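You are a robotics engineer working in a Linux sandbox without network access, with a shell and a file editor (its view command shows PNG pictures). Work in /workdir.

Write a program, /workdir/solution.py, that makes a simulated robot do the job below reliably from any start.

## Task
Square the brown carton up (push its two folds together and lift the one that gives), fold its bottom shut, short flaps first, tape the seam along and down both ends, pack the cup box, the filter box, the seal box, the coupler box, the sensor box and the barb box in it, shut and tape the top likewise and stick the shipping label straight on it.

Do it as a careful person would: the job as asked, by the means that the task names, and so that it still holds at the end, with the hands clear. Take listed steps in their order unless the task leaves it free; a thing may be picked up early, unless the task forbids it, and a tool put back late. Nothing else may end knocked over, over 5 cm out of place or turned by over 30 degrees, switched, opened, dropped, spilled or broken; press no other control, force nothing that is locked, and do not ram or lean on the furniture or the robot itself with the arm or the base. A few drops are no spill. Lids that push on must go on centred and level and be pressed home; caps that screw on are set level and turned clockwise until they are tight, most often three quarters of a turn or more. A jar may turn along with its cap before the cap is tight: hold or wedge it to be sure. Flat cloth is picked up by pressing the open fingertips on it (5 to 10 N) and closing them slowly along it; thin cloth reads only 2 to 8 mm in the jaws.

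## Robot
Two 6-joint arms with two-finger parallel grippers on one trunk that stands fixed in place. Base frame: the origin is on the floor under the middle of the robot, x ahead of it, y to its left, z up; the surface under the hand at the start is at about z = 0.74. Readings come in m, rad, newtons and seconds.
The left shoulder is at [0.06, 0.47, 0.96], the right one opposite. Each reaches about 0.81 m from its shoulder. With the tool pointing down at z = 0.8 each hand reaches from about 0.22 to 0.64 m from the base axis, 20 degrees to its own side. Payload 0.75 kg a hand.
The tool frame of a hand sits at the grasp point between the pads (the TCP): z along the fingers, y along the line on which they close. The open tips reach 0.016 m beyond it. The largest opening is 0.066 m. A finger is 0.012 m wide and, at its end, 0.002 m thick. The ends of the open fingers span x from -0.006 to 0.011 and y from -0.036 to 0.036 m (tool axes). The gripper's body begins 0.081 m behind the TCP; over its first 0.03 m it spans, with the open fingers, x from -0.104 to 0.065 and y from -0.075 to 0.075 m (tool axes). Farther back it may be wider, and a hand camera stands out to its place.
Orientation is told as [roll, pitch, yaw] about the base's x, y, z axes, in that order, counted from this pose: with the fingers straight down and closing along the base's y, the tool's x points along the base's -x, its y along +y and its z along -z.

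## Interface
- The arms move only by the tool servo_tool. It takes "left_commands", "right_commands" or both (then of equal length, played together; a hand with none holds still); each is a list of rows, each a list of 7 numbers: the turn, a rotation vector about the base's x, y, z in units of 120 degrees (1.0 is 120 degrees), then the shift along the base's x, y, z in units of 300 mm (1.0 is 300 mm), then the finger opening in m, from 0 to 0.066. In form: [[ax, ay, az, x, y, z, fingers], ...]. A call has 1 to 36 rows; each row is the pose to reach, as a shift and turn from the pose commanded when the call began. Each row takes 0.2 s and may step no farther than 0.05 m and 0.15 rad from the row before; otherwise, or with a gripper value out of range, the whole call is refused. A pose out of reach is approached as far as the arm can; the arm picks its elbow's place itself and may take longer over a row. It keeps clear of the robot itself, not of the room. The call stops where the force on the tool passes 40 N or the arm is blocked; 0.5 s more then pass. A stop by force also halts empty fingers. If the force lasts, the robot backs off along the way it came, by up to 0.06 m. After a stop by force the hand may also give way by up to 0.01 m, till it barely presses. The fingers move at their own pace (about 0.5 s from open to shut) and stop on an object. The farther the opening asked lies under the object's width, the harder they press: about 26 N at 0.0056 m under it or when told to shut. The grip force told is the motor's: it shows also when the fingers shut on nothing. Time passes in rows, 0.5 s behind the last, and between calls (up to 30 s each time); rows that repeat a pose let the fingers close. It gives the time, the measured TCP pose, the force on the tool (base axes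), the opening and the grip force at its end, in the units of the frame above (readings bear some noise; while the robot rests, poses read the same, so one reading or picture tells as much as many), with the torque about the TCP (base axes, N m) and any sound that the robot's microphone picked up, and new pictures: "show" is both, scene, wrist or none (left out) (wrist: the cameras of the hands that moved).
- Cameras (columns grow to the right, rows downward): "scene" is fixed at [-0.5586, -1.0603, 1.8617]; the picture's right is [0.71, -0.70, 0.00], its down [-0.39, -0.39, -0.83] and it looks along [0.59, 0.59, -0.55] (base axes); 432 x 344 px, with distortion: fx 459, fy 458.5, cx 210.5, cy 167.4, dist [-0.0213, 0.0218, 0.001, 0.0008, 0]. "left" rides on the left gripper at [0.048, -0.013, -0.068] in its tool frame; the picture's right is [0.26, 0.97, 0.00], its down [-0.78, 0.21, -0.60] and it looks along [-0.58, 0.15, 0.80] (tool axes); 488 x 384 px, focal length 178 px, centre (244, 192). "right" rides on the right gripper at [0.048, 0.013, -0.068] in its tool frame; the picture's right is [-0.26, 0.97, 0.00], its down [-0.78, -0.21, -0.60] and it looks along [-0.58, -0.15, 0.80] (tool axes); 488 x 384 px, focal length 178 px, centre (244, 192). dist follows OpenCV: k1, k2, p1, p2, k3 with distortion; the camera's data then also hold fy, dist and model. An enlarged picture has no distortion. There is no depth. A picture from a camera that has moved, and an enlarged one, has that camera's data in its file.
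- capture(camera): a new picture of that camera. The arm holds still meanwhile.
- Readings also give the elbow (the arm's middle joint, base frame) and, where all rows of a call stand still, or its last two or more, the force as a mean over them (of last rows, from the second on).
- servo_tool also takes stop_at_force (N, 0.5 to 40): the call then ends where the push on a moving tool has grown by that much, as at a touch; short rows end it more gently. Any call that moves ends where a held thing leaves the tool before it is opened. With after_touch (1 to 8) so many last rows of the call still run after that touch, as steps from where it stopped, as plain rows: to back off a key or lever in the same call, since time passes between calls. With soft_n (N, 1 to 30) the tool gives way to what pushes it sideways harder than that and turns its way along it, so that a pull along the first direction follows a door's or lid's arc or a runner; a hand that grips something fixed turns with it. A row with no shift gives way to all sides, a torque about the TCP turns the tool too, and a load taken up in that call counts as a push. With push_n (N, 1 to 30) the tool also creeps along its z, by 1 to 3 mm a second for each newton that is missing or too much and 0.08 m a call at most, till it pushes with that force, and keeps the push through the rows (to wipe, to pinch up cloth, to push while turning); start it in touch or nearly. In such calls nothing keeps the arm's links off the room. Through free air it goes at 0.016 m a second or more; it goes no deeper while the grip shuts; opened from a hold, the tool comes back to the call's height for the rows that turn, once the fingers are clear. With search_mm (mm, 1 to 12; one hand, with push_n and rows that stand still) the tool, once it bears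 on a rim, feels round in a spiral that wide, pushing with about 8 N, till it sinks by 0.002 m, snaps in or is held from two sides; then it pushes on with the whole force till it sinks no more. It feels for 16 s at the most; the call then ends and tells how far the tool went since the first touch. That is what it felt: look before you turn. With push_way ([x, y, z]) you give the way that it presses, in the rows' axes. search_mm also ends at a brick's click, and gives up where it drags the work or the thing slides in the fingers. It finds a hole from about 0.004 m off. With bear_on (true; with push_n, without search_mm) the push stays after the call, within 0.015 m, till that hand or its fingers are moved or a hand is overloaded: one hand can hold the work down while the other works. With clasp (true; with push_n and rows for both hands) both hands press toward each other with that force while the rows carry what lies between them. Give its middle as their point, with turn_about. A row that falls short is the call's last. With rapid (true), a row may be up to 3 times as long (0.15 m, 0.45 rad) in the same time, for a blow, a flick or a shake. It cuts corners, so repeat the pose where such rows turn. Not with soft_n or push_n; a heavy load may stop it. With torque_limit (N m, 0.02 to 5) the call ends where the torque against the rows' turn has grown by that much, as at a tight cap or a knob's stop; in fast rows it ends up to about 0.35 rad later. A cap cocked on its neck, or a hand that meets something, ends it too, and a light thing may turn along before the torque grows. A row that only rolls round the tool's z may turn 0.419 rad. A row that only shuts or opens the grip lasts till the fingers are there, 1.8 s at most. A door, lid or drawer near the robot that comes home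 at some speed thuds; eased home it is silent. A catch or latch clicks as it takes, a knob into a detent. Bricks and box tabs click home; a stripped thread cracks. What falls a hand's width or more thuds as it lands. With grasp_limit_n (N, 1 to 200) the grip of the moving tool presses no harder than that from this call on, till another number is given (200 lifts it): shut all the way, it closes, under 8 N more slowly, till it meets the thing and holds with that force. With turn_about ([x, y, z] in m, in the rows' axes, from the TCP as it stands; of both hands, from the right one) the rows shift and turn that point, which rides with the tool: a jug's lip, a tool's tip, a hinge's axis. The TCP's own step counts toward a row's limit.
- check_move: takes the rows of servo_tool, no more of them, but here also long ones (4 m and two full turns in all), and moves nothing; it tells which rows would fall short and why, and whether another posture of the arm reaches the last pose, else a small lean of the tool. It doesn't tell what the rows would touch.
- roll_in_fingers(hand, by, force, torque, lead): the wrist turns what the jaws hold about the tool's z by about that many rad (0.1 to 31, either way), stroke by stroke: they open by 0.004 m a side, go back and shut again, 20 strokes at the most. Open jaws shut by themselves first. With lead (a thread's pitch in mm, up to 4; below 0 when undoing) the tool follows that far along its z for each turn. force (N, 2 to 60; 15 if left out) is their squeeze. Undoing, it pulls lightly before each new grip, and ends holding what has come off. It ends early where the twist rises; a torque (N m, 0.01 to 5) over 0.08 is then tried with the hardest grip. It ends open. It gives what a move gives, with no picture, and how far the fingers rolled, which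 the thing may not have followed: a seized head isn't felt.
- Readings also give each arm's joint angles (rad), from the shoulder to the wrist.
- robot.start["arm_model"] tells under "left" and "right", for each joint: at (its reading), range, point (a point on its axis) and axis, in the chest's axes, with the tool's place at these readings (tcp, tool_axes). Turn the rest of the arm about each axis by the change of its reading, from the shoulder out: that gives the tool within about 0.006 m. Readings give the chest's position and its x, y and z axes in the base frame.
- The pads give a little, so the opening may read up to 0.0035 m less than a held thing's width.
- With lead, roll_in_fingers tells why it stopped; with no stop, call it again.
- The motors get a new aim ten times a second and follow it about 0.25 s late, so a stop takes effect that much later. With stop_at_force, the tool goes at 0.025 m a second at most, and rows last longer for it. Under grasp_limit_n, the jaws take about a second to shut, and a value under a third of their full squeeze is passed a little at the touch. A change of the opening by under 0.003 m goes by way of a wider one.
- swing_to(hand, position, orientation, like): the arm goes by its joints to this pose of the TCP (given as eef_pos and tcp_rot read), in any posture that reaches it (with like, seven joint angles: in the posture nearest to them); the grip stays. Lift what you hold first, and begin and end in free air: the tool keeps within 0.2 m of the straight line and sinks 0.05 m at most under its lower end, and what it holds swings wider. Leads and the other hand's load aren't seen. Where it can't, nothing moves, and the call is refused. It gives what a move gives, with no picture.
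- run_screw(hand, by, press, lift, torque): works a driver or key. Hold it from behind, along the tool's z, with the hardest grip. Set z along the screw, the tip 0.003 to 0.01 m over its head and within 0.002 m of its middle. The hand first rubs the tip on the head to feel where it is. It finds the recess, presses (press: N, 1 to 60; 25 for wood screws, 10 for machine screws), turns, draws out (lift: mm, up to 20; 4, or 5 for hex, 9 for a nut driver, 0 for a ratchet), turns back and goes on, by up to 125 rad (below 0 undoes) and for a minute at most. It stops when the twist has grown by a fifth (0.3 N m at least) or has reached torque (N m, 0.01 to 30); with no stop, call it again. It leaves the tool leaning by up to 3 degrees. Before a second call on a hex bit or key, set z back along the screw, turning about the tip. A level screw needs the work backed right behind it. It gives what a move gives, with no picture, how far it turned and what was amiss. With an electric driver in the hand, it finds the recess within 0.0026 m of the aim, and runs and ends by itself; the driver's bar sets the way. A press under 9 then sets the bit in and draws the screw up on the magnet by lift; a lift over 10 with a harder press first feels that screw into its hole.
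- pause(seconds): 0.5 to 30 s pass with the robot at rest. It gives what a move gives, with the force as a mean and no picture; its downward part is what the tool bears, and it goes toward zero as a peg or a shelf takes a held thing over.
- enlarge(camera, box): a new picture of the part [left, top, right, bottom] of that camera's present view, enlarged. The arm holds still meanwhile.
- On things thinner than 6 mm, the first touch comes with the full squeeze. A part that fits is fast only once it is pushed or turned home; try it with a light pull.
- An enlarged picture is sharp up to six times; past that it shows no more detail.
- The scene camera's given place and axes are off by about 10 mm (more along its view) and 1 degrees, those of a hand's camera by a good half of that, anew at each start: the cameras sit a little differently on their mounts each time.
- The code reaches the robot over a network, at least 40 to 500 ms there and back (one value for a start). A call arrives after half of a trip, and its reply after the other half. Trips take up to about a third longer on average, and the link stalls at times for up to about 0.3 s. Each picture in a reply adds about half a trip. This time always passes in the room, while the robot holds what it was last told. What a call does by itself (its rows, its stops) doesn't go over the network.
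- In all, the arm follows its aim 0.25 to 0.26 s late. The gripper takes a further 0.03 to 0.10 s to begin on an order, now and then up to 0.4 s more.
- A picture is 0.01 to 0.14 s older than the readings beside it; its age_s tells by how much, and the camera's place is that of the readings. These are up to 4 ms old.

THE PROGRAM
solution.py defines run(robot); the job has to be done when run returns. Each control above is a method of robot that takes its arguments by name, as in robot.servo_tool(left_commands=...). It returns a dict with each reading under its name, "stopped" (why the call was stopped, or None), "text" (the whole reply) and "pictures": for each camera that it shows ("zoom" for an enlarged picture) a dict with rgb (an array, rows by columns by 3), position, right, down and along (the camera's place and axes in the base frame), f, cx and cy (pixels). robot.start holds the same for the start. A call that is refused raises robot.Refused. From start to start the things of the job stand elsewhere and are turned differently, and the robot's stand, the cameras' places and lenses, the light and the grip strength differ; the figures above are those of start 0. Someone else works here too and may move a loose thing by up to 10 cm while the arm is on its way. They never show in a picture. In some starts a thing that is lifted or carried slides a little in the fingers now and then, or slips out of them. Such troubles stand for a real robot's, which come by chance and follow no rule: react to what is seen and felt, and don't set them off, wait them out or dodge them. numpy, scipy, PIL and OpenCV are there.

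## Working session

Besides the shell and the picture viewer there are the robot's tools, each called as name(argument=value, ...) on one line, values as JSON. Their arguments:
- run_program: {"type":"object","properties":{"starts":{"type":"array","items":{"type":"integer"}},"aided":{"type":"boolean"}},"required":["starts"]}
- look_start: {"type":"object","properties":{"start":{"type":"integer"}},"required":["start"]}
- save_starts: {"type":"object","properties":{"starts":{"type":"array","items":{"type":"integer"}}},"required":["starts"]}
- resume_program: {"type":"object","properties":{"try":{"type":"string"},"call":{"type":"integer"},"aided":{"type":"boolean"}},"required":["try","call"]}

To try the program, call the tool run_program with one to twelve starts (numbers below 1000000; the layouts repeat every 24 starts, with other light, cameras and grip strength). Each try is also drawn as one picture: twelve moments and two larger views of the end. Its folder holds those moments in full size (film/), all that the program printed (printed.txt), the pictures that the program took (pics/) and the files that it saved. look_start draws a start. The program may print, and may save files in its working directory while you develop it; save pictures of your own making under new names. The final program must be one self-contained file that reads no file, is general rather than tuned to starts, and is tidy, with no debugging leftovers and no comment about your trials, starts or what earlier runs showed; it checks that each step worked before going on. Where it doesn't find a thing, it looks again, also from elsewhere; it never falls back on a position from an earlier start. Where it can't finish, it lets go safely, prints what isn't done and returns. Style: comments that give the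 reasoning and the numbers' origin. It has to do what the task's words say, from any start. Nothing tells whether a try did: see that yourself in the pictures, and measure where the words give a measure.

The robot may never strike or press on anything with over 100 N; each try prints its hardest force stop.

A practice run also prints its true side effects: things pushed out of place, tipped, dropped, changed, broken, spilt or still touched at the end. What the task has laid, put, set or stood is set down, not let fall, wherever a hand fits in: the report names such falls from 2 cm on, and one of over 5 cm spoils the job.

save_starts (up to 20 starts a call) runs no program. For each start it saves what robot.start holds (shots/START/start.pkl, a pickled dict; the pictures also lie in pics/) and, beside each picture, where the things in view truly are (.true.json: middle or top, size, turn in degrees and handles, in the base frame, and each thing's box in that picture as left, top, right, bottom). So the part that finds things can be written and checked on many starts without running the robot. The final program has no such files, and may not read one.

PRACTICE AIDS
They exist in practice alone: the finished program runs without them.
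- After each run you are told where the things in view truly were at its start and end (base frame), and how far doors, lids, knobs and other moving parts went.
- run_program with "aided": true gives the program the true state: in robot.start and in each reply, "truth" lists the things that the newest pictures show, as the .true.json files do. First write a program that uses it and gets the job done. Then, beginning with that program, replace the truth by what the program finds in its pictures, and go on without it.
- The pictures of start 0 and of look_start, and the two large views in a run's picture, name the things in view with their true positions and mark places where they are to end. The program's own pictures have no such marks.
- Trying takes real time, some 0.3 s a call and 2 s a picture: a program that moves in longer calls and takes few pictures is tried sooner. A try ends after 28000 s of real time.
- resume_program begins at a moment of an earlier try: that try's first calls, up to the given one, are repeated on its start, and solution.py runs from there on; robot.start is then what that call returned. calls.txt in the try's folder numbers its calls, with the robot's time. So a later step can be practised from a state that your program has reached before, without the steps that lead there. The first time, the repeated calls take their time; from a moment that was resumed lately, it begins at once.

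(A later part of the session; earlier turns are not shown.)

View /tmp/p1.png

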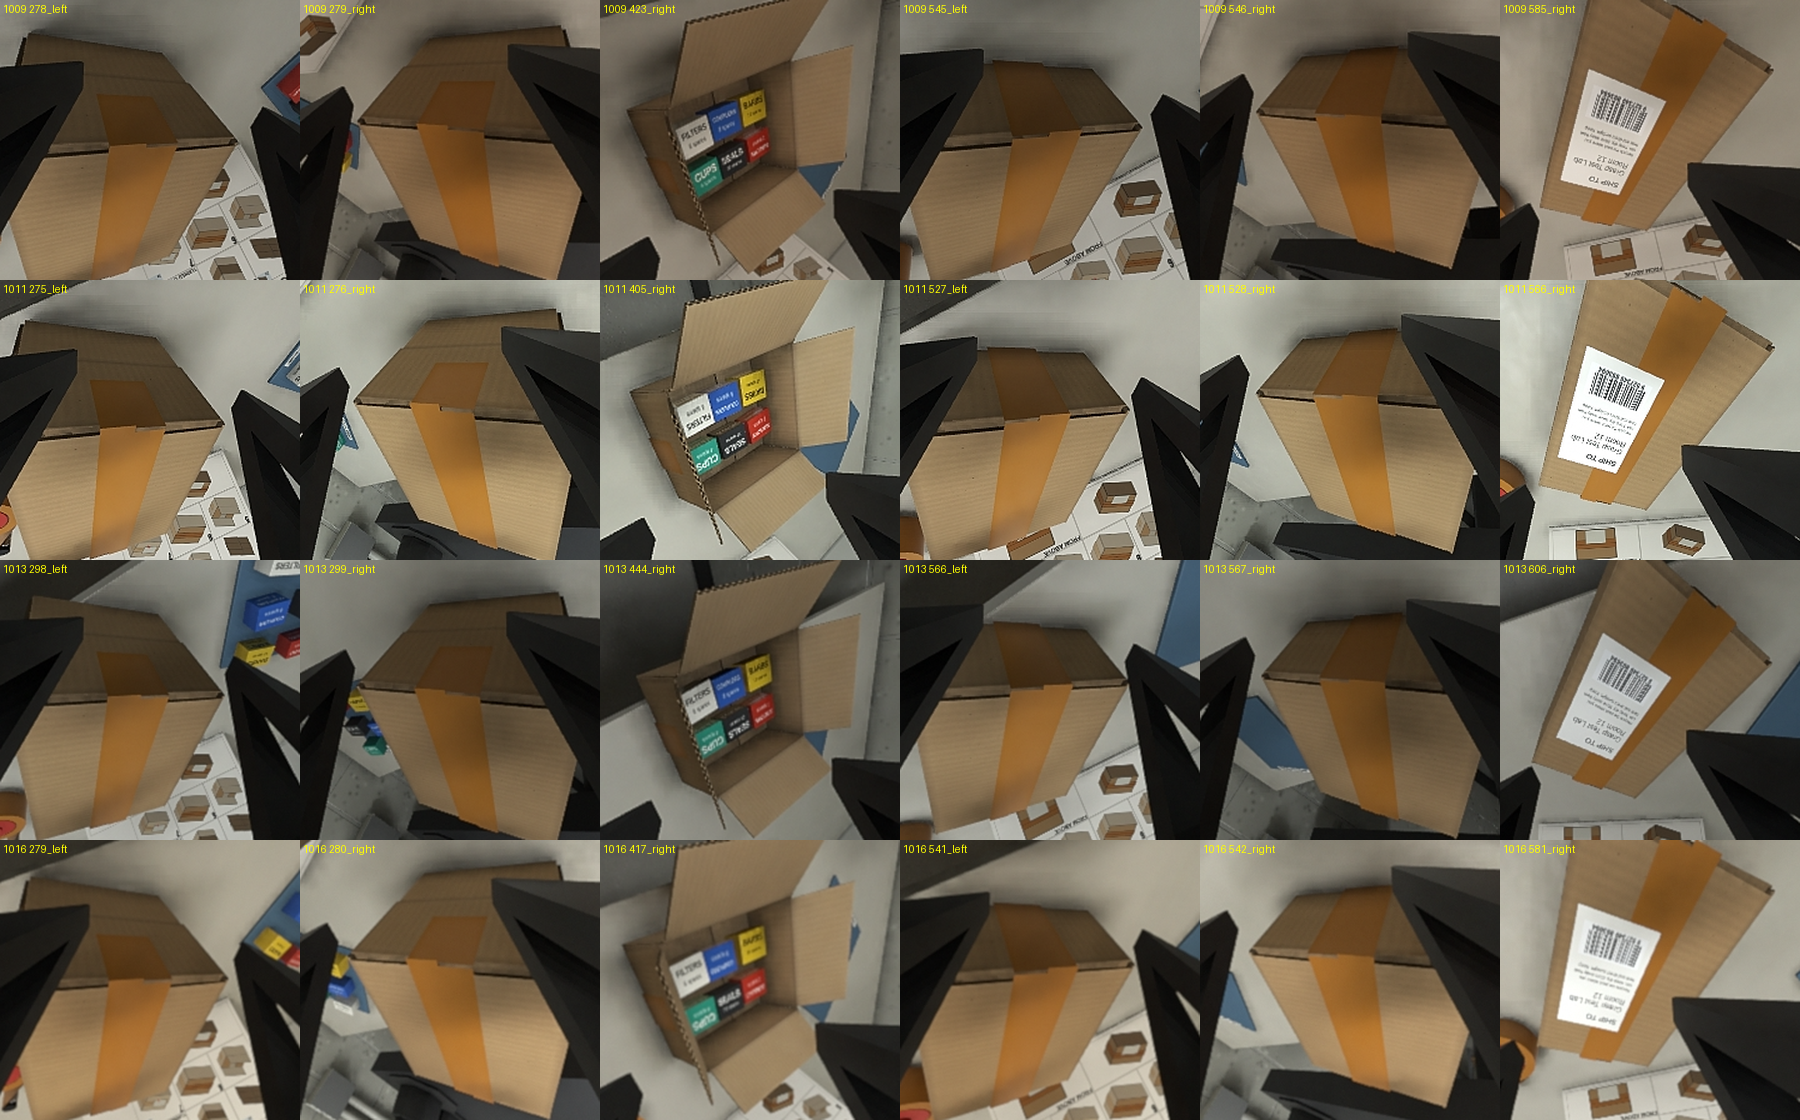

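View /tmp/p2.png

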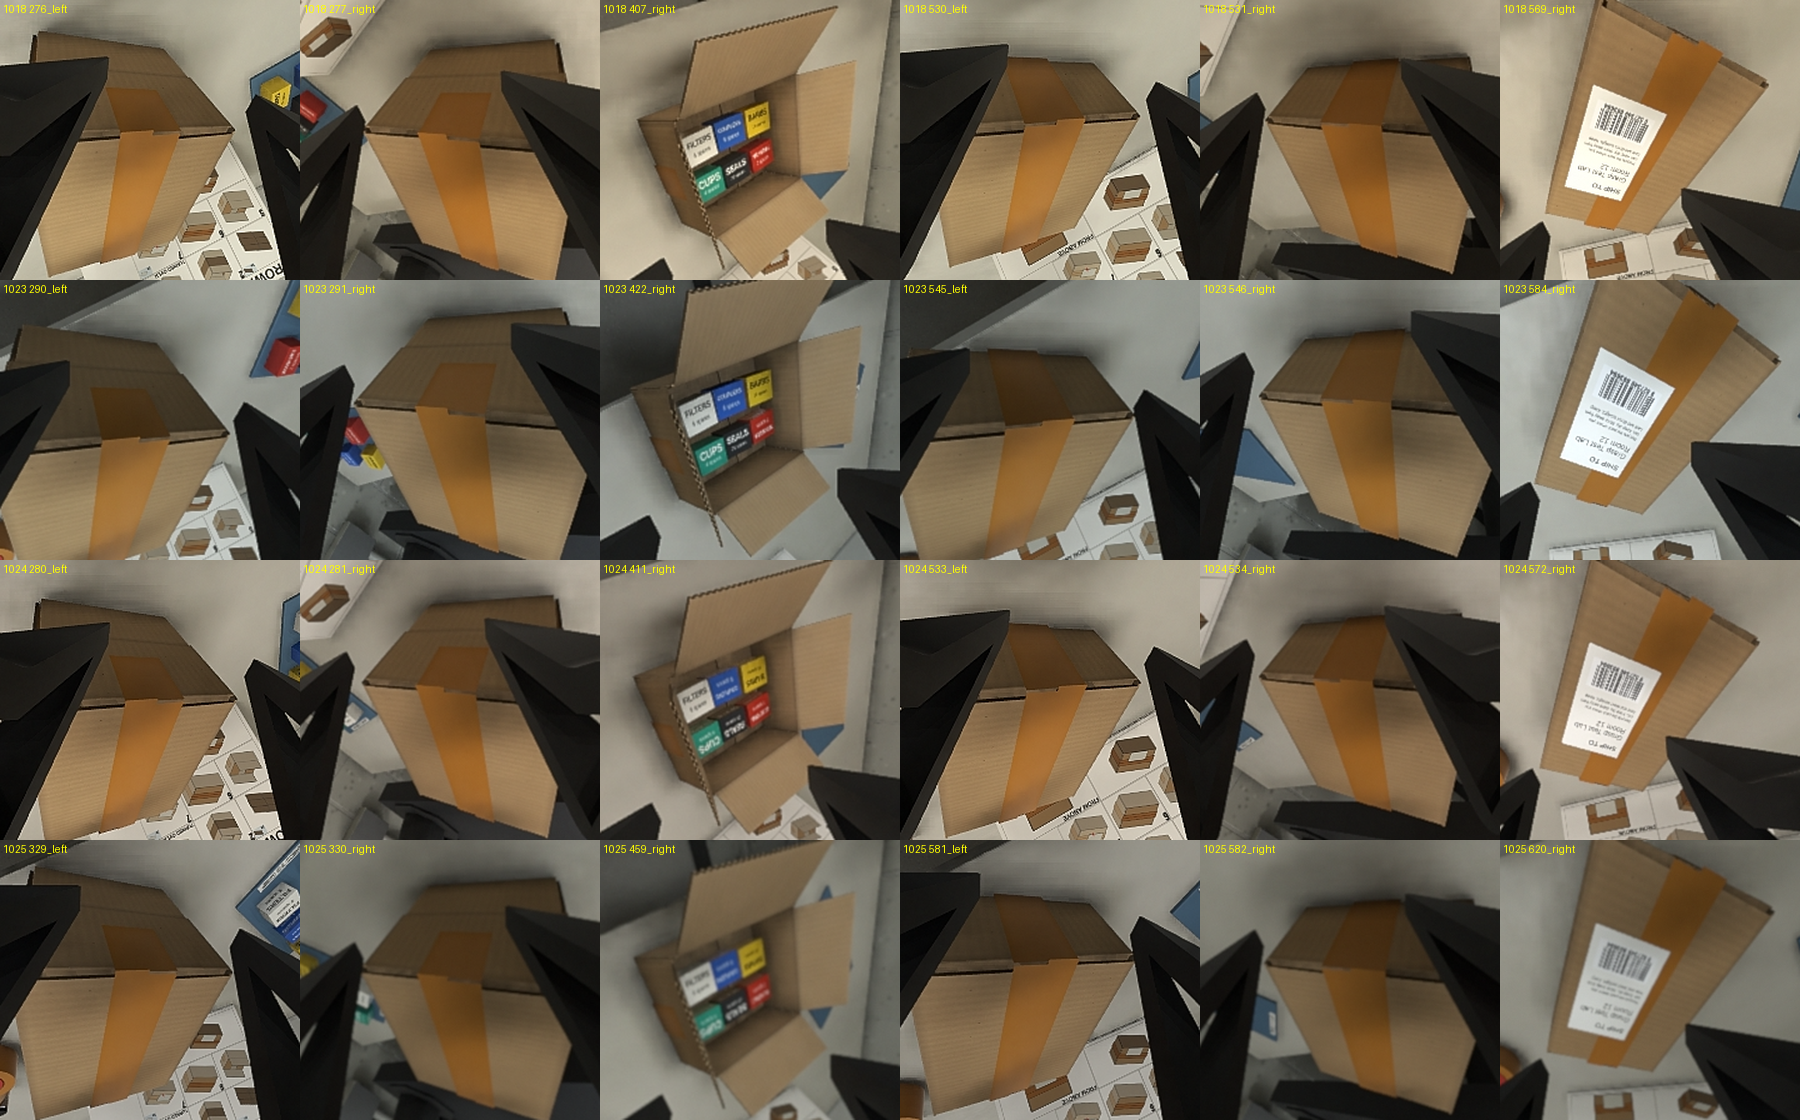

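View /tmp/p3.png

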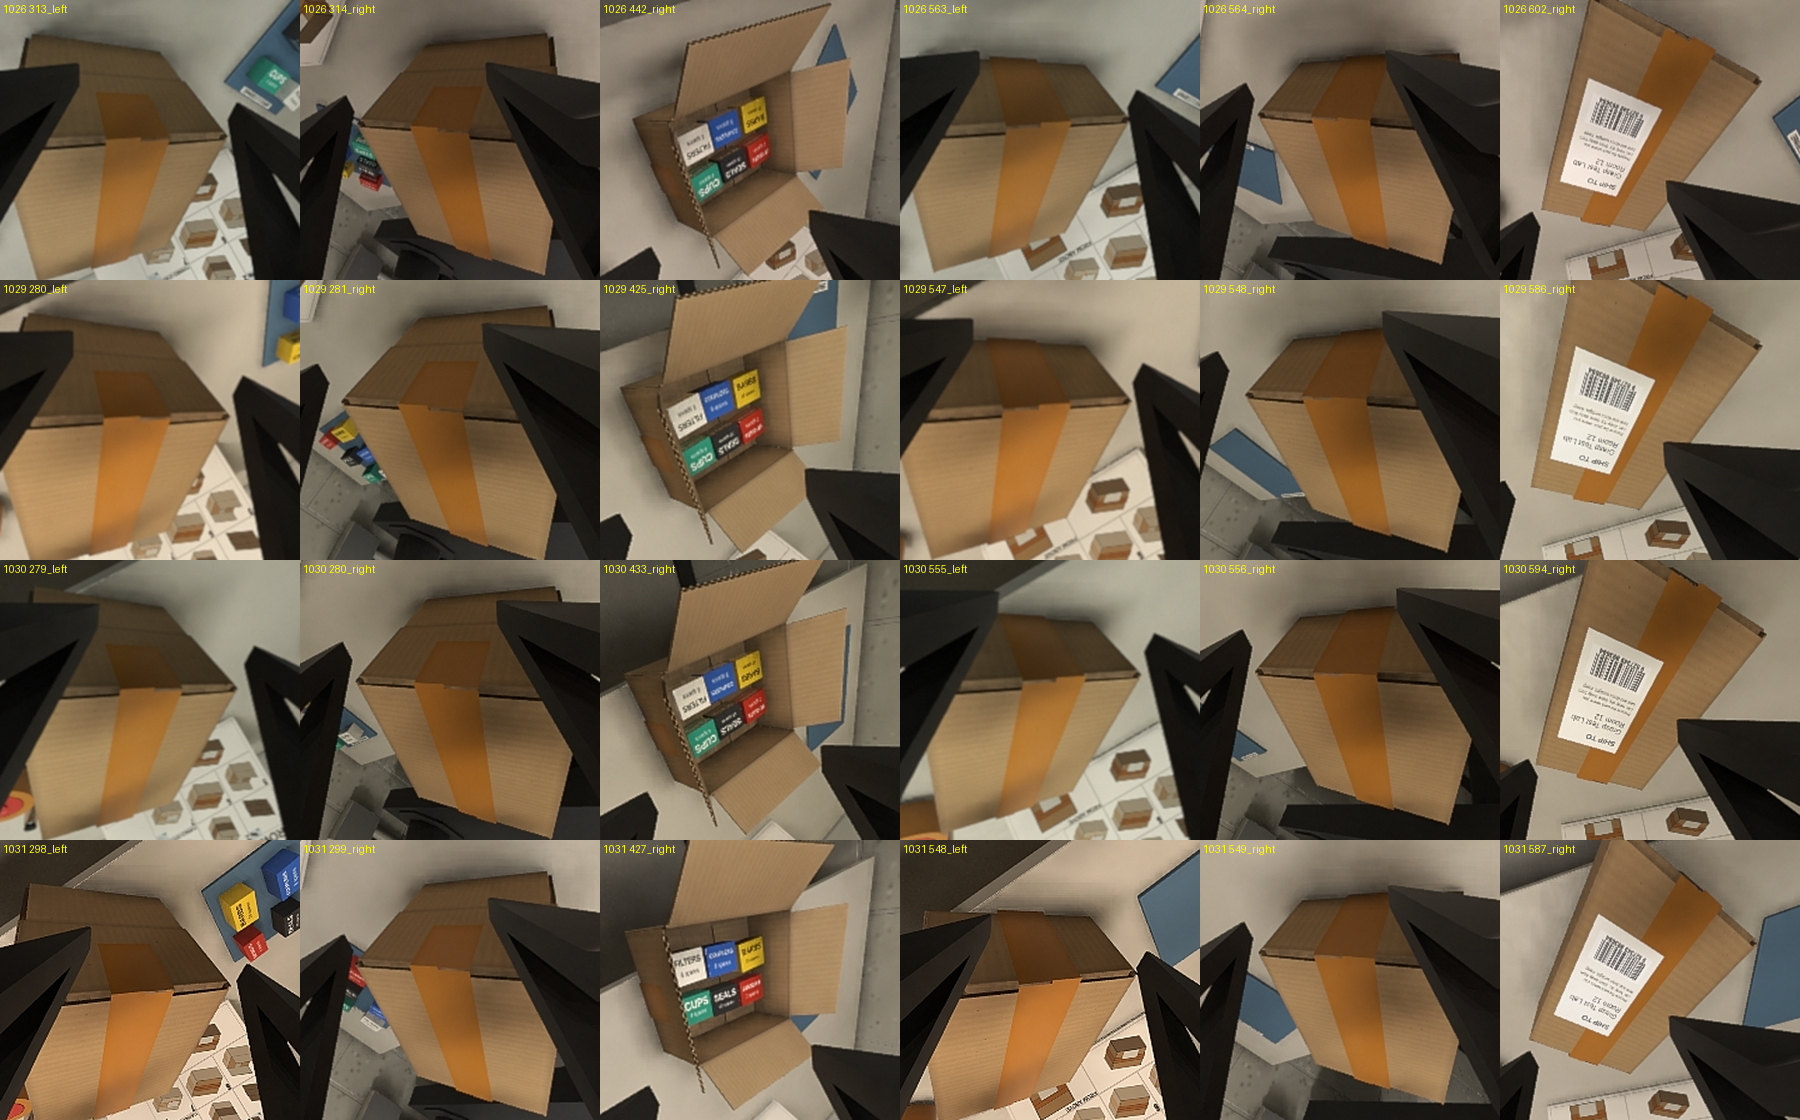

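```bash
cd /workdir && sed -n 1,440p solution.py
```

```text
"""Squares up, tapes, packs, shuts and labels a carton with two soft-jointed arms.

The arms first calibrate themselves from what their hand cameras see. Things are found by fitting
their known outlines to their colours. With no force sensor, a push is made by aiming the soft joints
so far past the place where the hand is stopped. Job.steps lists the job; a step that fails its check
is tried again after the hands have let go.

Lengths are in m and forces in N. Angles are in degrees, but for joint angles (rad).
"""
import itertools
import re
from collections import namedtuple

import cv2
import numpy as np
from scipy import ndimage
from scipy.optimize import minimize
from scipy.spatial.transform import Rotation

# ---------------------------------------------------------------- geometry

EX, EY, UP = np.eye(3)
ZERO = np.zeros(3)
DOWN = np.diag([-1.0, 1.0, -1.0])  # tool axes with the fingers straight down
TABLE = 0.74
ramp = np.interp
norm = np.linalg.norm


def cos(angle):
    return np.cos(np.radians(angle))


def sin(angle):
    return np.sin(np.radians(angle))


def unit(v):
    return np.asarray(v, float) / norm(v, axis=-1, keepdims=True)


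def heading(v):
    return np.degrees(np.arctan2(v[1], v[0]))


def spin(axis, rad):
    """Rotation matrix about the coordinate axis with this index."""
    i, j = (axis + 1) % 3, (axis + 2) % 3
    R = np.eye(3)
    R[i, i] = R[j, j] = np.cos(rad)
    R[j, i] = np.sin(rad)
    R[i, j] = -R[j, i]
    return R


def yawed(angle):
    return spin(2, np.radians(angle))


def turned(axis, angle):
    return Rotation.from_rotvec(unit(axis) * np.radians(angle)).as_matrix()


def rotvec(R):
    return Rotation.from_matrix(R).as_rotvec()


def axes(z, x=None, y=None):
    """Tool axes with the fingers along z, and x (or y) as near to the given way as can be."""
    z = unit(z)
    x = unit(np.cross(np.cross(z, x) if y is None else y, z))
    return np.column_stack([x, np.cross(z, x), z])


class Mishap(Exception):
    """A step did not have its effect."""


# ---------------------------------------------------------------- arms

# Link lengths and joint ranges from robot.start["arm_model"], without its rigid third joint.
# The upper arm is cranked by CRANK; the elbow is kept a little short of straight.
UPPER_ARM, FOREARM, HAND, CRANK = 0.3059, 0.3001, 0.1997, 0.1974
TIPS = 0.016  # from the TCP to the ends of the fingers
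LOWEST = np.array([-3.0, -1.75, 0.4, -3.02, -1.79, -3.02])
HIGHEST = np.array([3.0, 1.2, 3.05, 3.02, 2.16, 3.02])
WIDE = 0.066     # the largest opening
PLATFORM = 0.16  # x of the front of the platform on which the arms stand
NARROWEST = {'tape gun': 0.012, 'box': 0.029}  # an opening under this means that the thing is gone

# How each joint comes to rest off its command, fitted to joint readings: sag per N m of the
# arm's own weight, give per N m of outer load, and a dead band from friction that grows with load.
SAG = np.array([0, 2.8, 3.4, 15, 10, 15]) * 1e-3
GIVE = np.array([15, 5.5, 5.5, 15, 10, 45]) * 1e-3
FRICTION = np.array([4.9, 3.5, 4.5, 2.5, 2.5, 5]) * 1e-3
FRICTION_PER_NM = np.array([0, 1.1, 1, 1, 1, 0]) * 1e-3

# Outermost points of the hand, in tool axes from the fingertips: tips, rail, mounts and wrist.
HULL = np.array([[0, .036, 0], [0, -.036, 0], [.03, .075, -.097], [.03, -.075, -.097],
                 [-.03, .075, -.097], [-.03, -.075, -.097], [-.105, 0, -.112], [.068, 0, -.09],
                 [.05, 0, -.216], [-.05, 0, -.216], [0, .05, -.216], [0, -.05, -.216]])

# What a hand is to do: the middle of its fingertips, its axes, its opening, the force it exerts.
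Pose = namedtuple('Pose', 'p R gap push', defaults=[ZERO])
# The same with joint angles in place of p and R.
Posture = namedtuple('Posture', 'q gap push', defaults=[ZERO])


def shifted(pose, by, **changes):
    return pose._replace(p=pose.p + by, **changes)


def backed(pose, by, **changes):
    """The pose drawn back along the fingers, and pushing no more."""
    return shifted(pose, -by * pose.R[:, 2], push=ZERO, **changes)


def between(a, b, t):
    R = Rotation.from_rotvec(t * rotvec(b.R @ a.R.T)).as_matrix() @ a.R
    return Pose(a.p + t * (b.p - a.p), R, b.gap, a.push + t * (b.push - a.push))


class Arm:
    """Kinematics and state of one arm. Joint angles are true ones: reading plus offset."""

    def __init__(self, name):
        self.name = name
        self.side = 1 if name == 'left' else -1
        self.shoulder = np.array([0.06, 0.47 * self.side, 0.96])
        self.offset = np.zeros(6)      # of the joints' zeros
        self.mount = np.zeros(6)       # shift and turn of the camera from its given place
        self.grey = np.full(3, 145.0)  # how that camera renders the grey table
        self.point = ZERO              # where the hand or its tool touches, from the fingertips
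        self.holds = self.spot = None  # what it holds, and the array that tells where to look for that
        self.load = (0.0, ZERO)        # weight and middle of what it holds
        self.hull = HULL
        self.slack = np.zeros(6)       # the side of its dead band on which each joint rests
        self.posture = self.pose = self.command = None
        self.reading = self.gap = self.squeeze = None

    def unload(self):
        self.holds, self.point, self.load, self.hull = None, ZERO, (0.0, ZERO), HULL

    def chain(self, q):
        """Fingertips, tool axes, and a point on and the direction of each joint's axis."""
        mirror = -self.side
        waist = spin(2, mirror * q[0])
        elbow = self.shoulder + UPPER_ARM * waist @ spin(1, q[1] + CRANK)[:, 2]
        fore = waist @ spin(1, q[1] + q[2] - np.pi / 2) @ spin(0, mirror * q[3])
        wrist = elbow + FOREARM * fore[:, 0]
        R = fore @ spin(1, q[4] + np.pi / 2) @ spin(2, mirror * q[5])
        points = np.array([self.shoulder, self.shoulder, elbow, wrist, wrist, wrist])
        ways = np.array([mirror * UP, waist[:, 1], waist[:, 1],
                         mirror * fore[:, 0], fore[:, 1], mirror * R[:, 2]])
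        return wrist + (HAND + TIPS) * R[:, 2], R, points, ways

    def now(self):
        """Where the hand has truly got to."""
        return Pose(*self.chain(self.reading + self.offset)[:2], self.gap)

    def solve(self, pose, bend=1):
        """Joint angles for a pose, with the wrist bent this way (1 or -1)."""
        mirror = -self.side
        w = pose.p - (HAND + TIPS) * pose.R[:, 2] - self.shoulder
        reach = min(norm(w), UPPER_ARM + FOREARM - 0.002)
        waist = np.arctan2(w[1], w[0])
        lean = np.arctan2(norm(w[:2]), w[2]) - np.arccos(
            (UPPER_ARM ** 2 + reach ** 2 - FOREARM ** 2) / (2 * UPPER_ARM * reach))
        elbow = np.arccos((reach ** 2 - UPPER_ARM ** 2 - FOREARM ** 2) / (2 * UPPER_ARM * FOREARM))
        W = (spin(2, waist) @ spin(1, lean + elbow - np.pi / 2)).T @ pose.R @ spin(1, -np.pi / 2)
        q = [mirror * waist, lean - CRANK, elbow + CRANK,
             mirror * np.arctan2(bend * W[1, 0], -bend * W[2, 0]),
             bend * np.arccos(np.clip(W[0, 0], -1, 1)),
             mirror * np.arctan2(bend * W[0, 1], bend * W[0, 2])]
        reading = np.clip((q - self.offset + np.pi) % (2 * np.pi) - np.pi, LOWEST, HIGHEST)
        return self.follow(pose, reading + self.offset)

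    def follow(self, pose, last):
        """Joint angles for a pose, near the last ones.

        The point that touches counts most (1 mm as much as 3 degrees), so at the end of the reach
        the tool leans instead of falling short. Weak pulls toward the last angles and toward an
        unrolled forearm keep a nearly straight wrist from whirling round.
        """
        q, goal = last, pose.p + pose.R @ self.point
        lowest, highest = LOWEST + self.offset, HIGHEST + self.offset
        for _ in range(30):
            p, R, points, ways = self.chain(q)
            p = p + R @ self.point
            error = np.r_[goal - p, 0.02 * rotvec(pose.R @ R.T), 0.0015 * (last - q), -0.0008 * q[3]]
            slope = np.vstack([np.cross(ways, p - points).T, 0.02 * ways.T, 0.0015 * np.eye(6),
                               0.0008 * np.eye(6)[3]])
            step = np.linalg.lstsq(slope, error, rcond=None)[0]
            free = ~((q <= lowest) & (step < 0) | (q >= highest) & (step > 0))
            if not free.all():
                step = np.linalg.lstsq(slope * free, error, rcond=None)[0]
            q = np.clip(q + step / max(1, abs(step).max() / 0.2), lowest, highest)
            if abs(step).max() < 2e-3:
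                break
        return q

    def rehearse(self, poses, bend):
        """The first joint angles for a run of poses, and how badly the arm would follow the run."""
        first = q = self.solve(poses[0], bend)
        worst = 0.0
        for a, b in zip(poses[:1] + poses, poses):
            parts = 1 + int(max(norm(b.p - a.p) / 0.05, norm(rotvec(b.R @ a.R.T)) / 0.25))
            for i in range(parts):
                pose = between(a, b, (i + 1) / parts)
                q = self.follow(pose, q)
                p, R = self.chain(q)[:2]
                worst = max(worst, norm(p - pose.p) * 10 + norm(rotvec(R @ pose.R.T))
                            + 0.1 * max(0, 0.3 - abs(q[4])))
        return first, worst + 0.002 * abs(first - self.posture.q).sum()

    def entry(self, poses, bends=(1, -1)):
        """The posture from which a run of poses is followed best."""
        q, _ = min((self.rehearse(poses, bend) for bend in bends), key=lambda option: option[1])
        return Posture(q, poses[0].gap)

    def raised(self, q, floor):
        """The posture leaned back at the shoulder till the whole hand is above this height."""
        q = q.copy()
        for _ in range(20):
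            p, R = self.chain(q)[:2]
            missing = floor - p[2] - (self.hull @ R[2]).min()
            if missing < 0.001:
                break
            q[1] -= missing / 0.7
        return q

    def aim(self, posture, moved):
        """The TCP pose to command so that the soft joints come to rest in this posture."""
        p, R, points, ways = self.chain(posture.q)
        shoulder, _, elbow, wrist = points[:4]

        def torque(at, force):
            return np.cross(ways, at - points) @ force

        # Weights of the upper arm, the forearm and the hand, on the joints that bear them.
        own = (torque(shoulder + 0.68 * (elbow - shoulder), -7.75 * UP) * [1, 1, 0, 0, 0, 0]
               + torque(elbow + 0.6 * (wrist - elbow), -7.16 * UP) * [1, 1, 1, 0, 0, 0]
               + torque(wrist + R @ [-0.005, 0, 0.09], -6.87 * UP))
        outer = torque(p + R @ self.point, posture.push) + torque(p + R @ self.load[1], self.load[0] * UP)
        self.slack = np.clip(self.slack + moved / 0.002, -1, 1)
        lead = GIVE * outer - SAG * own + self.slack * (FRICTION + FRICTION_PER_NM * abs(own - outer))
        return backed(Pose(*self.chain(posture.q - self.offset + lead)[:2], posture.gap), TIPS)

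    def halt(self, reading):
        """After a stop, the robot commands the arm to stay where it was."""
        self.slack = np.zeros(6)
        self.command = self.aim(Posture(reading + self.offset, self.command.gap), 0.0)

    def adopt(self, posture):
        self.posture = posture
        self.pose = Pose(*self.chain(posture.q)[:2], posture.gap, posture.push)


class Rig:
    """Moves the two arms, singly or in step."""

    def __init__(self, robot):
        self.robot = robot
        self.arms = self.left, self.right = Arm('left'), Arm('right')
        self.heard = ''
        self.note(robot.start)
        for arm in self.arms:
            arm.adopt(Posture(arm.reading, WIDE))
            arm.command = backed(arm.pose, TIPS)

    def note(self, reply):
        for arm in self.arms:
            arm.reading = np.delete(reply[arm.name + '_joint angles'], 2)
            arm.gap = reply[arm.name + '_finger_gap']
            arm.squeeze = reply[arm.name + '_grasp_force']
        self.heard += ''.join(line for line in reply['text'].splitlines() if 'heard' in line)
        return reply

    def anchor(self, arm):
        """Rows count from the commanded pose, which no reading tells; a swing makes it known."""
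        command = arm.aim(arm.posture, 0.0)
        try:
            self.note(self.robot.swing_to(
                hand=arm.name, position=command.p.tolist(),
                orientation=Rotation.from_matrix(command.R @ DOWN).as_euler('xyz').tolist(),
                like=np.insert(arm.posture.q - arm.offset, 2, 0).tolist()))
        except self.robot.Refused as refusal:
            self.give_up([arm], refusal)
        arm.command = command

    def play(self, tracks, rest=0):
        """Plays equally long lists of postures, with more in between where they lie far apart."""
        rows = []
        for goals in zip(*tracks.values()):
            parts = 1
            for arm, goal in zip(tracks, goals):
                (p0, R0), (p1, R1) = arm.chain(arm.posture.q)[:2], arm.chain(goal.q)[:2]
                parts = max(parts, int(np.ceil(max(
                    norm(p1 - p0) / 0.034 + norm(goal.push - arm.posture.push) / 3,
                    norm(rotvec(R1 @ R0.T)) / 0.115, abs(goal.q - arm.posture.q).max() / 0.14))))
            for share in np.arange(1, parts + 1) / parts:
                rows.append([])
                for arm, goal in zip(tracks, goals):
                    q, _, push = (a + share * (b - a) for a, b in zip(arm.posture, goal))
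                    rows[-1].append(arm.aim(Posture(q, goal.gap, push), (goal.q - arm.posture.q) / parts))
            for arm, goal in zip(tracks, goals):
                arm.adopt(goal)
        rows += rows[-1:] * rest
        while rows:
            rows = self.send(list(tracks), rows)
        if any(abs(arm.reading + arm.offset - arm.posture.q).max() > 0.7 for arm in tracks):
            self.give_up(tracks, 'an arm has taken another posture than meant')

    def give_up(self, arms, reason):
        """Ends a move that has failed; the next one starts from where the arms truly are."""
        for arm in arms:
            arm.adopt(Posture(arm.reading + arm.offset, arm.command.gap))
        raise Mishap(reason)

    def send(self, arms, rows):
        """Sends as many rows as one call takes, in steps that it allows. Returns those left."""
        sent, last = [], [arm.command for arm in arms]
        while rows and len(sent) < 36:
            parts = np.ceil(max(max(norm(b.p - a.p) / 0.048, norm(rotvec(b.R @ a.R.T)) / 0.145)
                                for a, b in zip(last, rows[0])))
            last = rows.pop(0) if parts <= 1 else [between(a, b, 1 / parts) for a, b in zip(last, rows[0])]
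            sent.append(last)
        idle = {arm: arm.reading for arm in self.arms if arm not in arms}
        reply = self.note(self.robot.servo_tool(**{arm.name + '_commands': [
            np.r_[rotvec(pose.R @ arm.command.R.T) / np.radians(120), (pose.p - arm.command.p) / 0.3,
                  np.clip(pose.gap, 0, WIDE)].tolist() for pose in track]
            for arm, track in zip(arms, zip(*sent))}))
        stopped = reply['stopped'] or 'out of reach' in reply['text'] and 'a pose was out of reach'
        for arm, pose in zip(arms, last):
            arm.command = pose
            if stopped:
                arm.halt(arm.reading)
        if reply['stopped']:  # the other arm is halted too, and so stops pressing
            for arm, reading in idle.items():
                arm.halt(reading)
        lost = [arm.holds for arm in self.arms if arm.holds and arm.gap < NARROWEST[arm.holds]]
        # The robot also stops when something that the fingers merely touched slides off them.
        if stopped and 'left the tool' in stopped and not lost:
            return sent[int(re.search(r'row (\d+)', stopped).group(1)) - 1:] + rows
        # A call ends, too, where the arm is kept a few mm farther from the robot's body than asked.
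        short = re.search(r'row (\d+):.*short by ([\d.]+) m', reply['text'])
        if stopped and short and float(short.group(2)) < 0.015 and not (lost or reply['stopped']):
            return sent[int(short.group(1)):] + rows
        if stopped or lost:
            self.give_up(arms, 'the %s slipped out' % lost[0] if lost else stopped)
        return rows

    def fly(self, tracks):
        """Like play, through free air. Rows cannot steer a straight wrist, so there the arms swing."""
        while any(tracks.values()):
            bends = [min(abs(posture.q[4] - arm.offset[4]) for arm, posture in zip(tracks, row))
                     for row in zip(*([arm.posture] + track for arm, track in tracks.items()))]
            count = np.argmax(np.r_[bends, 0] < 0.12) - 1
            if count > 0:
                self.play({arm: track[:count] for arm, track in tracks.items()})
            else:
                count = 4
                for arm, track in tracks.items():
                    try:
                        arm.adopt(track[:count][-1])
                        self.anchor(arm)
                    except Mishap:  # the swing was refused, and nothing has moved
                        self.play({arm: track[:count]})
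            tracks = {arm: track[count:] for arm, track in tracks.items()}

    def move(self, paths, step=0.03, rest=0):
        """Moves hands in straight lines through their poses, by at most step in a row."""
        paths = {arm: [arm.pose] + ([path] if isinstance(path, Pose) else list(path))
                 for arm, path in paths.items()}
        tracks = {arm: [arm.posture] for arm in paths}
        for k in range(1, max(map(len, paths.values()))):
            legs = {arm: (path + path[-1:] * k)[k - 1:k + 1] for arm, path in paths.items()}
            parts = 1 + int(max(max(norm(b.p - a.p), 0.12 * norm(rotvec(b.R @ a.R.T)))
                                for a, b in legs.values()) / step)
            for arm, (a, b) in legs.items():
                for i in range(parts):
                    pose = between(a, b, (i + 1) / parts)
                    tracks[arm].append(Posture(arm.follow(pose, tracks[arm][-1].q), pose.gap, pose.push))
        self.play({arm: track[1:] for arm, track in tracks.items()}, rest)
        for arm, path in paths.items():
            arm.pose = path[-1]

    def grip(self, arms, gap):
        self.move({arm: arm.pose._replace(gap=gap) for arm in arms}, rest=3)

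    def travel(self, goals, floor):
        """Takes arms to postures by their joints, keeping the hands above a height on the way."""
        parts = 1 + int(max(abs(goal.q - arm.posture.q).max() for arm, goal in goals.items()) / 0.13)
        tracks = {}
        for arm, goal in goals.items():
            way = [arm.raised(q, floor) for q in np.linspace(arm.posture.q, goal.q, parts + 1)]
            tracks[arm] = [Posture(way[0], arm.posture.gap)] + [Posture(q, goal.gap) for q in way[1:]] + [goal]
        self.fly(tracks)

    def approach(self, paths, floor, bends=(1, -1)):
        """Travels to the first pose of each path, in the posture that suits the whole path."""
        self.travel({arm: arm.entry(path, bends) for arm, path in paths.items()}, floor)
        for arm, path in paths.items():
            arm.pose = path[0]

    def glide(self, arm, via, path):
        """Like approach, but with the fingertips led through given points in close quarters."""
        q, goal = arm.posture.q, arm.entry(path)
        corners = np.array([arm.pose.p, *via, path[0].p])
        lengths = np.r_[0, np.cumsum(norm(np.diff(corners, axis=0), axis=1))]
        parts = 1 + int(max(lengths[-1] / 0.018, abs(goal.q - q).max() / 0.13))
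        track = []
        for share in np.arange(1, parts) / parts:
            point = [ramp(share * lengths[-1], lengths, values) for values in corners.T]
            q = arm.posture.q + share * (goal.q - arm.posture.q)
            for _ in range(5):
                p, _, points, ways = arm.chain(q)
                q[:3] += np.linalg.lstsq(np.cross(ways, p - points)[:3].T, point - p, rcond=0.05)[0]
            track.append(Posture(q, goal.gap))
        self.fly({arm: track + [goal]})
        arm.pose = path[0]

    def look(self, arms):
        return [View(arm, self.robot.capture(camera=arm.name)['pictures'][arm.name]) for arm in arms]


# ---------------------------------------------------------------- cameras

# Corners of a finger, in tool axes from its tip's inner face, with a small margin.
FINGER = np.array([[-.008, -.002, .002], [.012, -.002, .002], [-.008, .005, .002], [.012, .005, .002],
                   [-.024, -.002, -.1], [.02, -.002, -.08], [-.024, .055, -.1], [.02, .05, -.075]])

# Postures that spread every joint over its range while the poster and the table stay in sight.
# They suit both arms, which mirror each other, and keep each hand high on its own side.
CALIBRATION = np.array([
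    [.8, .2, 1.1, 0, 1.8, .8], [-.3, .3, 2, 1.5, 1.2, .4], [.7, .4, 1.4, 2.7, -.4, -1.4],
    [.6, .4, 1.7, 2.8, .3, .2], [.7, .6, .9, 2.5, -1.4, 1], [1, -.1, 2.1, 1.7, -.4, 1.2],
    [.6, .4, 1.8, -.4, -.3, 2.5], [-.3, .2, 2, -1.8, -1.1, 1.7], [.4, .4, 1.5, -2, -.9, 1.4],
    [.7, 0, 2, -.5, .2, 1.5], [1.1, -.1, 2.2, -1.7, 1, .3], [.9, .2, 2.1, -1.7, .9, -.8],
    [.2, .3, 1.6, -2, -.9, -2.4], [1.1, 0, 1.7, 2.5, -1.1, -2.7], [.3, -.1, 1.6, -.1, 1.4, .3]])
```

```bash
cd /workdir && sed -n 1040,1200p solution.py; R=runs/102_start1023; ls $R/pics | grep png | head -50 | tr '\n' ' '; echo; awk '$1+0>=36 && $1+0<=100' $R/calls.txt | cut -c1-60 | tr '\n' ';'; grep -n -i -E "open\(|truth|debug|trial|start [0-9]|TODO|pickle|imwrite|\.save" solution.py
```

```text
        y = min(spot[1] - 0.155 - np.sqrt(max(0, 0.11 ** 2 - max(0, spot[0] - x - HALF_WIDTH) ** 2))
                for spot in self.boxes.values())
        shoulder = self.left.shoulder
        return np.array([x, np.clip(y, shoulder[1] - np.sqrt(0.575 ** 2 - (x - shoulder[0]) ** 2), 0.1), 90])

    # ------------------------------------------------------------ squaring up

    def slide_flat(self, spot):
        """Slides the flat carton along the table under two fingertips."""
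        def pressing(side, t, height=0.0, force=6):
            flat = self.carton.toward(spot, t)
            point = flat.at(0.06, 0, 0.008) if side > 0 else flat.at(-0.09, 0, 0.012)
            return Pose(point + height * UP, flat.leaning(20 * side - 5, -12, -flat.n), 0, -force * UP)

        self.reach(self.both(lambda side, t: pressing(side, t, 0.05, 0), (0, 1)))
        self.move(self.both(lambda side, v: pressing(side, 0, *v), ((0, 0), (0, 6))), 0.012)
        self.move(self.both(pressing, np.linspace(0, 1, 5)), 0.008, rest=2)
        self.move(self.both(lambda side, v: pressing(side, 1, *v), ((0, 0), (0.06, 0))), 0.015)

    def square_up(self):
        """Slides the flat carton clear of the other things, and opens it in two holds."""
        self.see_sleeve()
        spot = self.squaring_spot()
        for leeway in ([.015, .01, 4], [.02, .015, 8]):
            if self.shear < 10 and (abs(self.carton.spot - spot) > leeway).any():
                self.slide_flat(spot)
                self.carton = Stand(*spot, TABLE)
                self.see_sleeve()
        for height in (0.007, 0.0055, 0.0085):
            if self.shear < 12:
                self.crack_open(height)
                self.see_sleeve()
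        if 12 <= self.shear < 72:
            self.open_sleeve(np.clip(self.carton.spot[1] - spot[1] + 0.12, 0, 0.12))
            self.see_sleeve()
        if not 72 <= self.shear < 108:
            raise Mishap('the carton is not square')

    def crack_open(self, height):
        """Pushes the two folds together and lifts the right one, till the creases take a set.

        The flat carton lies only 3 mm off its dead point, so it gives only if the fingertips'
        corners meet each fold between its two layers. The right corners are set at this height.
        """
        flat = self.carton
        # Over the gun's roll the right hand has to stand straighter, or its camera would rest on it.
        crowded = self.room([flat.at(-END - 2 * HALF_WIDTH - out, 0) for out in (0.07, 0.11)]) < 0.04

        def hand(side, angle=2.0, squeeze=0.0, down=0.0, out=-0.004, up=0.0):
            lean = ramp(angle, [10, 60], [16, 32])
            if crowded and side < 0 and angle < 5:
                lean = ramp(out, [0, 0.014], [12.5, 7])
            left = flat.at(0.11, 0, 0.012 * sin(lean))
            right = flat.at(-0.11 - 0.16 * cos(angle), 0, 0.16 * (sin(angle) - sin(2)) + height)
            R = flat.leaning(side * lean, 0, side * flat.s)
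            return Pose((left if side > 0 else right) + 0.006 * R[:, 0] + flat.way(side * out, 0, up), R, 0.04,
                        side * squeeze * unit(right - left) - down * (side > 0) * UP)

        def arc(force, *angles):
            """Returns how far apart the folds then are; the hands flex unseen by 1.1 mm a newton."""
            self.move(self.both(lambda side, angle: hand(side, angle, force * ramp(angle, [25, 45], [1, .5]), 4),
                                angles), 0.005, rest=2)
            return norm(self.left.now().p - self.right.now().p) + 0.0011 * force

        self.reach(self.both(lambda side, up: hand(side, out=0.014, up=up), (0.07, 0)))
        self.move(self.both(lambda side, up: hand(side, out=0.014, up=up), (0.004,)), 0.012)
        self.feel_table()
        level = hand(-1).p[2]
        for out in (0.016, 0.012, 0.009, 0.006, 0.003, 0):  # creeping up, with the height put right at each step
            self.move({self.left: hand(1, out=out, up=0.003 + out / 4), self.right: hand(-1, out=out)}, 0.003, rest=1)
            height += 0.7 * (level - self.right.now().p[2]) * (out > 0)
        self.move(self.both(lambda side, down: hand(side, down=down), (4,)), rest=1)
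        # By 25 degrees the folds have come 9 mm closer, unless the carton merely tilts or has slipped.
        apart = arc(8, 2)
        arc(8, 10, 18)
        for force in (8, 11, 14, 17):
            closer = apart - arc(force, 25)
            if closer > 0.005:
                break
        if 0.005 < closer < 0.022:
            self.ceiling, self.shear = TABLE + 0.1, 26.0
            arc(force, 35, 45, 55, 60, 50, 40, 30)
        else:
            arc(4, 15, 6)
        self.move({arm: [shifted(arm.pose, flat.way(arm.side * out, 0, up), push=ZERO)
                         for out, up in ((0, 0), (0.015, 0.003), (0.025, 0.06))] for arm in self.arms}, 0.008)

    def open_sleeve(self, slide):
        """Takes the right fold on along its arc, well past square: the card springs back by half.

        The left fingers stand against their fold as a stop, and slide the carton toward the right
        arm. The right ones straddle theirs, so that it cannot slip up past them.
        """
        flat, first, fork = self.carton, self.shear, 0.04

        def hand(side, angle, share=1.0):
            left = flat.at(0.11 - slide * ramp(angle, [max(40, first + 10), 92], [0, 1]), 0)
            right = left + flat.way(-0.22 - 0.16 * cos(angle), 0, 0.16 * sin(angle))
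            push = share * side * 3.5 * unit(right - left)
            if side > 0:
                R = flat.leaning(ramp(angle, [30, 100], [20, 52]), 0, -flat.n)
                # They stay down on the table while the wall is flat enough for them to ride up it.
                height, down = ramp(angle, [30, 42, 90], [0, .004, .008]), ramp(angle, [30, 40], [3, 0])
                return Pose(left + flat.way(0.003, 0, height), R, 0.002, push - share * down * UP)
            lean = ramp(angle, [20, 70, 135], [30, 45, 25])
            R, slope = flat.leaning(-lean, 0, -flat.n), max(angle, 90 - lean)
            inset = fork * (cos(lean) + sin(lean) * cos(slope) / sin(slope)) - 2 * SKIN
            return one_finger(right + flat.way(inset, 0, 3 * SKIN), R, fork, flat.s,
                              push if angle < 115 else push * UP)

        def beside(side, out, up):
            return shifted(hand(side, first, 0), flat.way(side * out, 0, up))

        arcs = self.both(hand, np.linspace(first, 112, 10))
        self.reach({arm: [beside(arm.side, 0.015, 0.07)] + arcs[arm] for arm in self.arms})
        self.move(self.both(lambda side, out: beside(side, out, out / 5), (0.015, 0)), 0.008)
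        self.ceiling = TABLE + 2 * (HALF_WIDTH + SKIN)
        self.move(arcs, 0.008)
        self.move({self.left: [shifted(self.left.pose, flat.way(*by), push=ZERO)
                               for by in ((.04, 0, .03), (.25, 0, .15))], self.right: hand(-1, 116)}, 0.02)
        self.move({self.right: [hand(-1, angle) for angle in (125, 132, 138)]}, 0.006, rest=5)
        back = [shifted(hand(-1, angle, 0), flat.way(0, 0, ramp(angle, [90, 135], [.025, 0])))
                for angle in range(135, 80, -10)]
        self.move({self.right: back + [shifted(back[-1], flat.way(-0.03, 0, 0.04))]}, 0.008)
        self.carton, self.shear = Stand(*flat.at(-slide, 0)[:2], flat.spot[2], TABLE), 84.0

    def feel_table(self):
        """Presses the fingertips on the table: the cameras leave an arm's height a few mm off."""
        self.move({arm: shifted(arm.pose, (TABLE - arm.pose.p[2]) * UP, push=-4 * UP) for arm in self.arms},
                  0.004, rest=2)
        for arm in self.arms:
            p, R = arm.now()[:2]
            lowest = p[2] - 0.006 * abs(R[2, 0]) - arm.gap / 2 * abs(R[2, 1])
            arm.shoulder[2] += np.clip(TABLE - lowest, -0.006, 0.006)
            arm.adopt(arm.posture)

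    # ------------------------------------------------------------ carrying the carton

    def carry(self, hold, shares, force):
        """Clasps the end walls, lifts the carton a little, and takes it through hold(side, share)."""
        def clasp(side, share, lift=0.0, out=0.0, squeeze=force):
            pose, s = hold(side, share)
            return shifted(pose, lift * UP + side * out * s, push=-side * squeeze * s)

        way = self.both(lambda side, share: clasp(side, share, 0.012), shares)
        self.reach({arm: [clasp(arm.side, 0, 0.07, 0.03, 0)] + way[arm] for arm in self.arms})
        self.move(self.both(lambda side, out: clasp(side, 0, 0, out, 0), (0.018,)), 0.02)
        self.move(self.both(lambda side, squeeze: clasp(side, 0, 0, 0, squeeze), (0, force)), 0.005, rest=2)
        if norm(self.left.now().p - self.right.now().p) < 2 * END - 0.012:
            raise Mishap('the carton is not between the hands')
        self.move(way, 0.009)
        self.move(self.both(lambda side, v: clasp(side, 1, 0, *v), ((0, force), (0.003, 0))), 0.004, rest=2)
        self.move(self.both(lambda side, v: clasp(side, 1, *v, 0), ((0.005, 0.025), (0.07, 0.04))), 0.012)

    def stand_up(self):
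        """Rolls the lying carton away from the robot onto its top flaps."""
        self.see_sleeve()
        lying, slant = self.carton, cos(self.shear) / sin(self.shear)
        start = Stand(*lying.at(-HALF_WIDTH * slant, 0)[:2], lying.spot[2], TABLE)
        spot = np.array([max(0.39, self.inside_edge(0.11)), max(0.0, self.gun[1] + 0.31), 90])

000_left.png 000_right.png 000_scene.png 004_left.png 005_right.png 008_left.png 009_right.png 015_left.png 016_right.png 025_left.png 026_right.png 032_left.png 033_right.png 036_left.png 037_right.png 039_left.png 041_right.png 044_left.png 045_right.png 047_left.png 048_right.png 054_left.png 055_right.png 058_left.png 059_right.png 062_left.png 063_right.png 069_left.png 070_right.png 075_left.png 076_right.png 083_left.png 084_right.png 087_left.png 088_right.png 096_left.png 097_right.png 120_left.png 121_right.png 133_left.png 134_right.png 144_left.png 145_right.png 147_left.png 148_right.png 158_left.png 159_right.png 161_left.png 162_right.png 171_left.png 
36 50.9 s capture;37 51.1 s capture;38 54.8 s servo_tool;39 54.9 s capture;40 55.2 s capture;41 59.3 s servo_tool;42 60.7 s swing_to;43 62.1 s swing_to;44 63.0 s servo_tool;45 63.1 s capture;46 63.3 s capture;47 70.5 s servo_tool;48 70.6 s capture;49 70.8 s capture;50 75.6 s servo_tool;51 75.7 s capture;52 75.9 s capture;53 79.3 s servo_tool;54 80.8 s swing_to;55 82.2 s swing_to;56 84.6 s servo_tool;57 84.8 s capture;58 85.0 s capture;59 93.0 s servo_tool;60 100.9 s servo_tool;61 101.0 s capture;62 101.2 s capture;63 105.2 s servo_tool;64 106.5 s swing_to;65 108.0 s swing_to;66 112.6 s servo_tool;67 112.8 s capture;68 113.0 s capture;69 126.9 s servo_tool;70 127.1 s capture;71 127.3 s capture;72 132.3 s servo_tool;73 134.6 s servo_tool;74 139.1 s servo_tool;75 141.3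 s servo_tool;76 145.4 s servo_tool;77 145.7 s capture;78 145.9 s capture;79 151.8 s servo_tool;80 153.9 s servo_tool;81 155.5 s servo_tool;82 157.2 s servo_tool;83 158.4 s servo_tool;84 159.7 s servo_tool;85 160.9 s servo_tool;86 162.2 s servo_tool;87 163.4 s servo_tool;88 164.7 s servo_tool;89 166.4 s servo_tool;90 169.4 s servo_tool;91 171.3 s servo_tool;92 179.2 s servo_tool;93 180.9 s servo_tool;94 184.1 s servo_tool;95 190.8 s servo_tool;96 191.0 s capture;97 191.2 s capture;98 195.5 s servo_tool;99 198.4 s servo_tool;100 199.8 s servo_tool;1070:                self.crack_open(height)
1078:    def crack_open(self, height):
```

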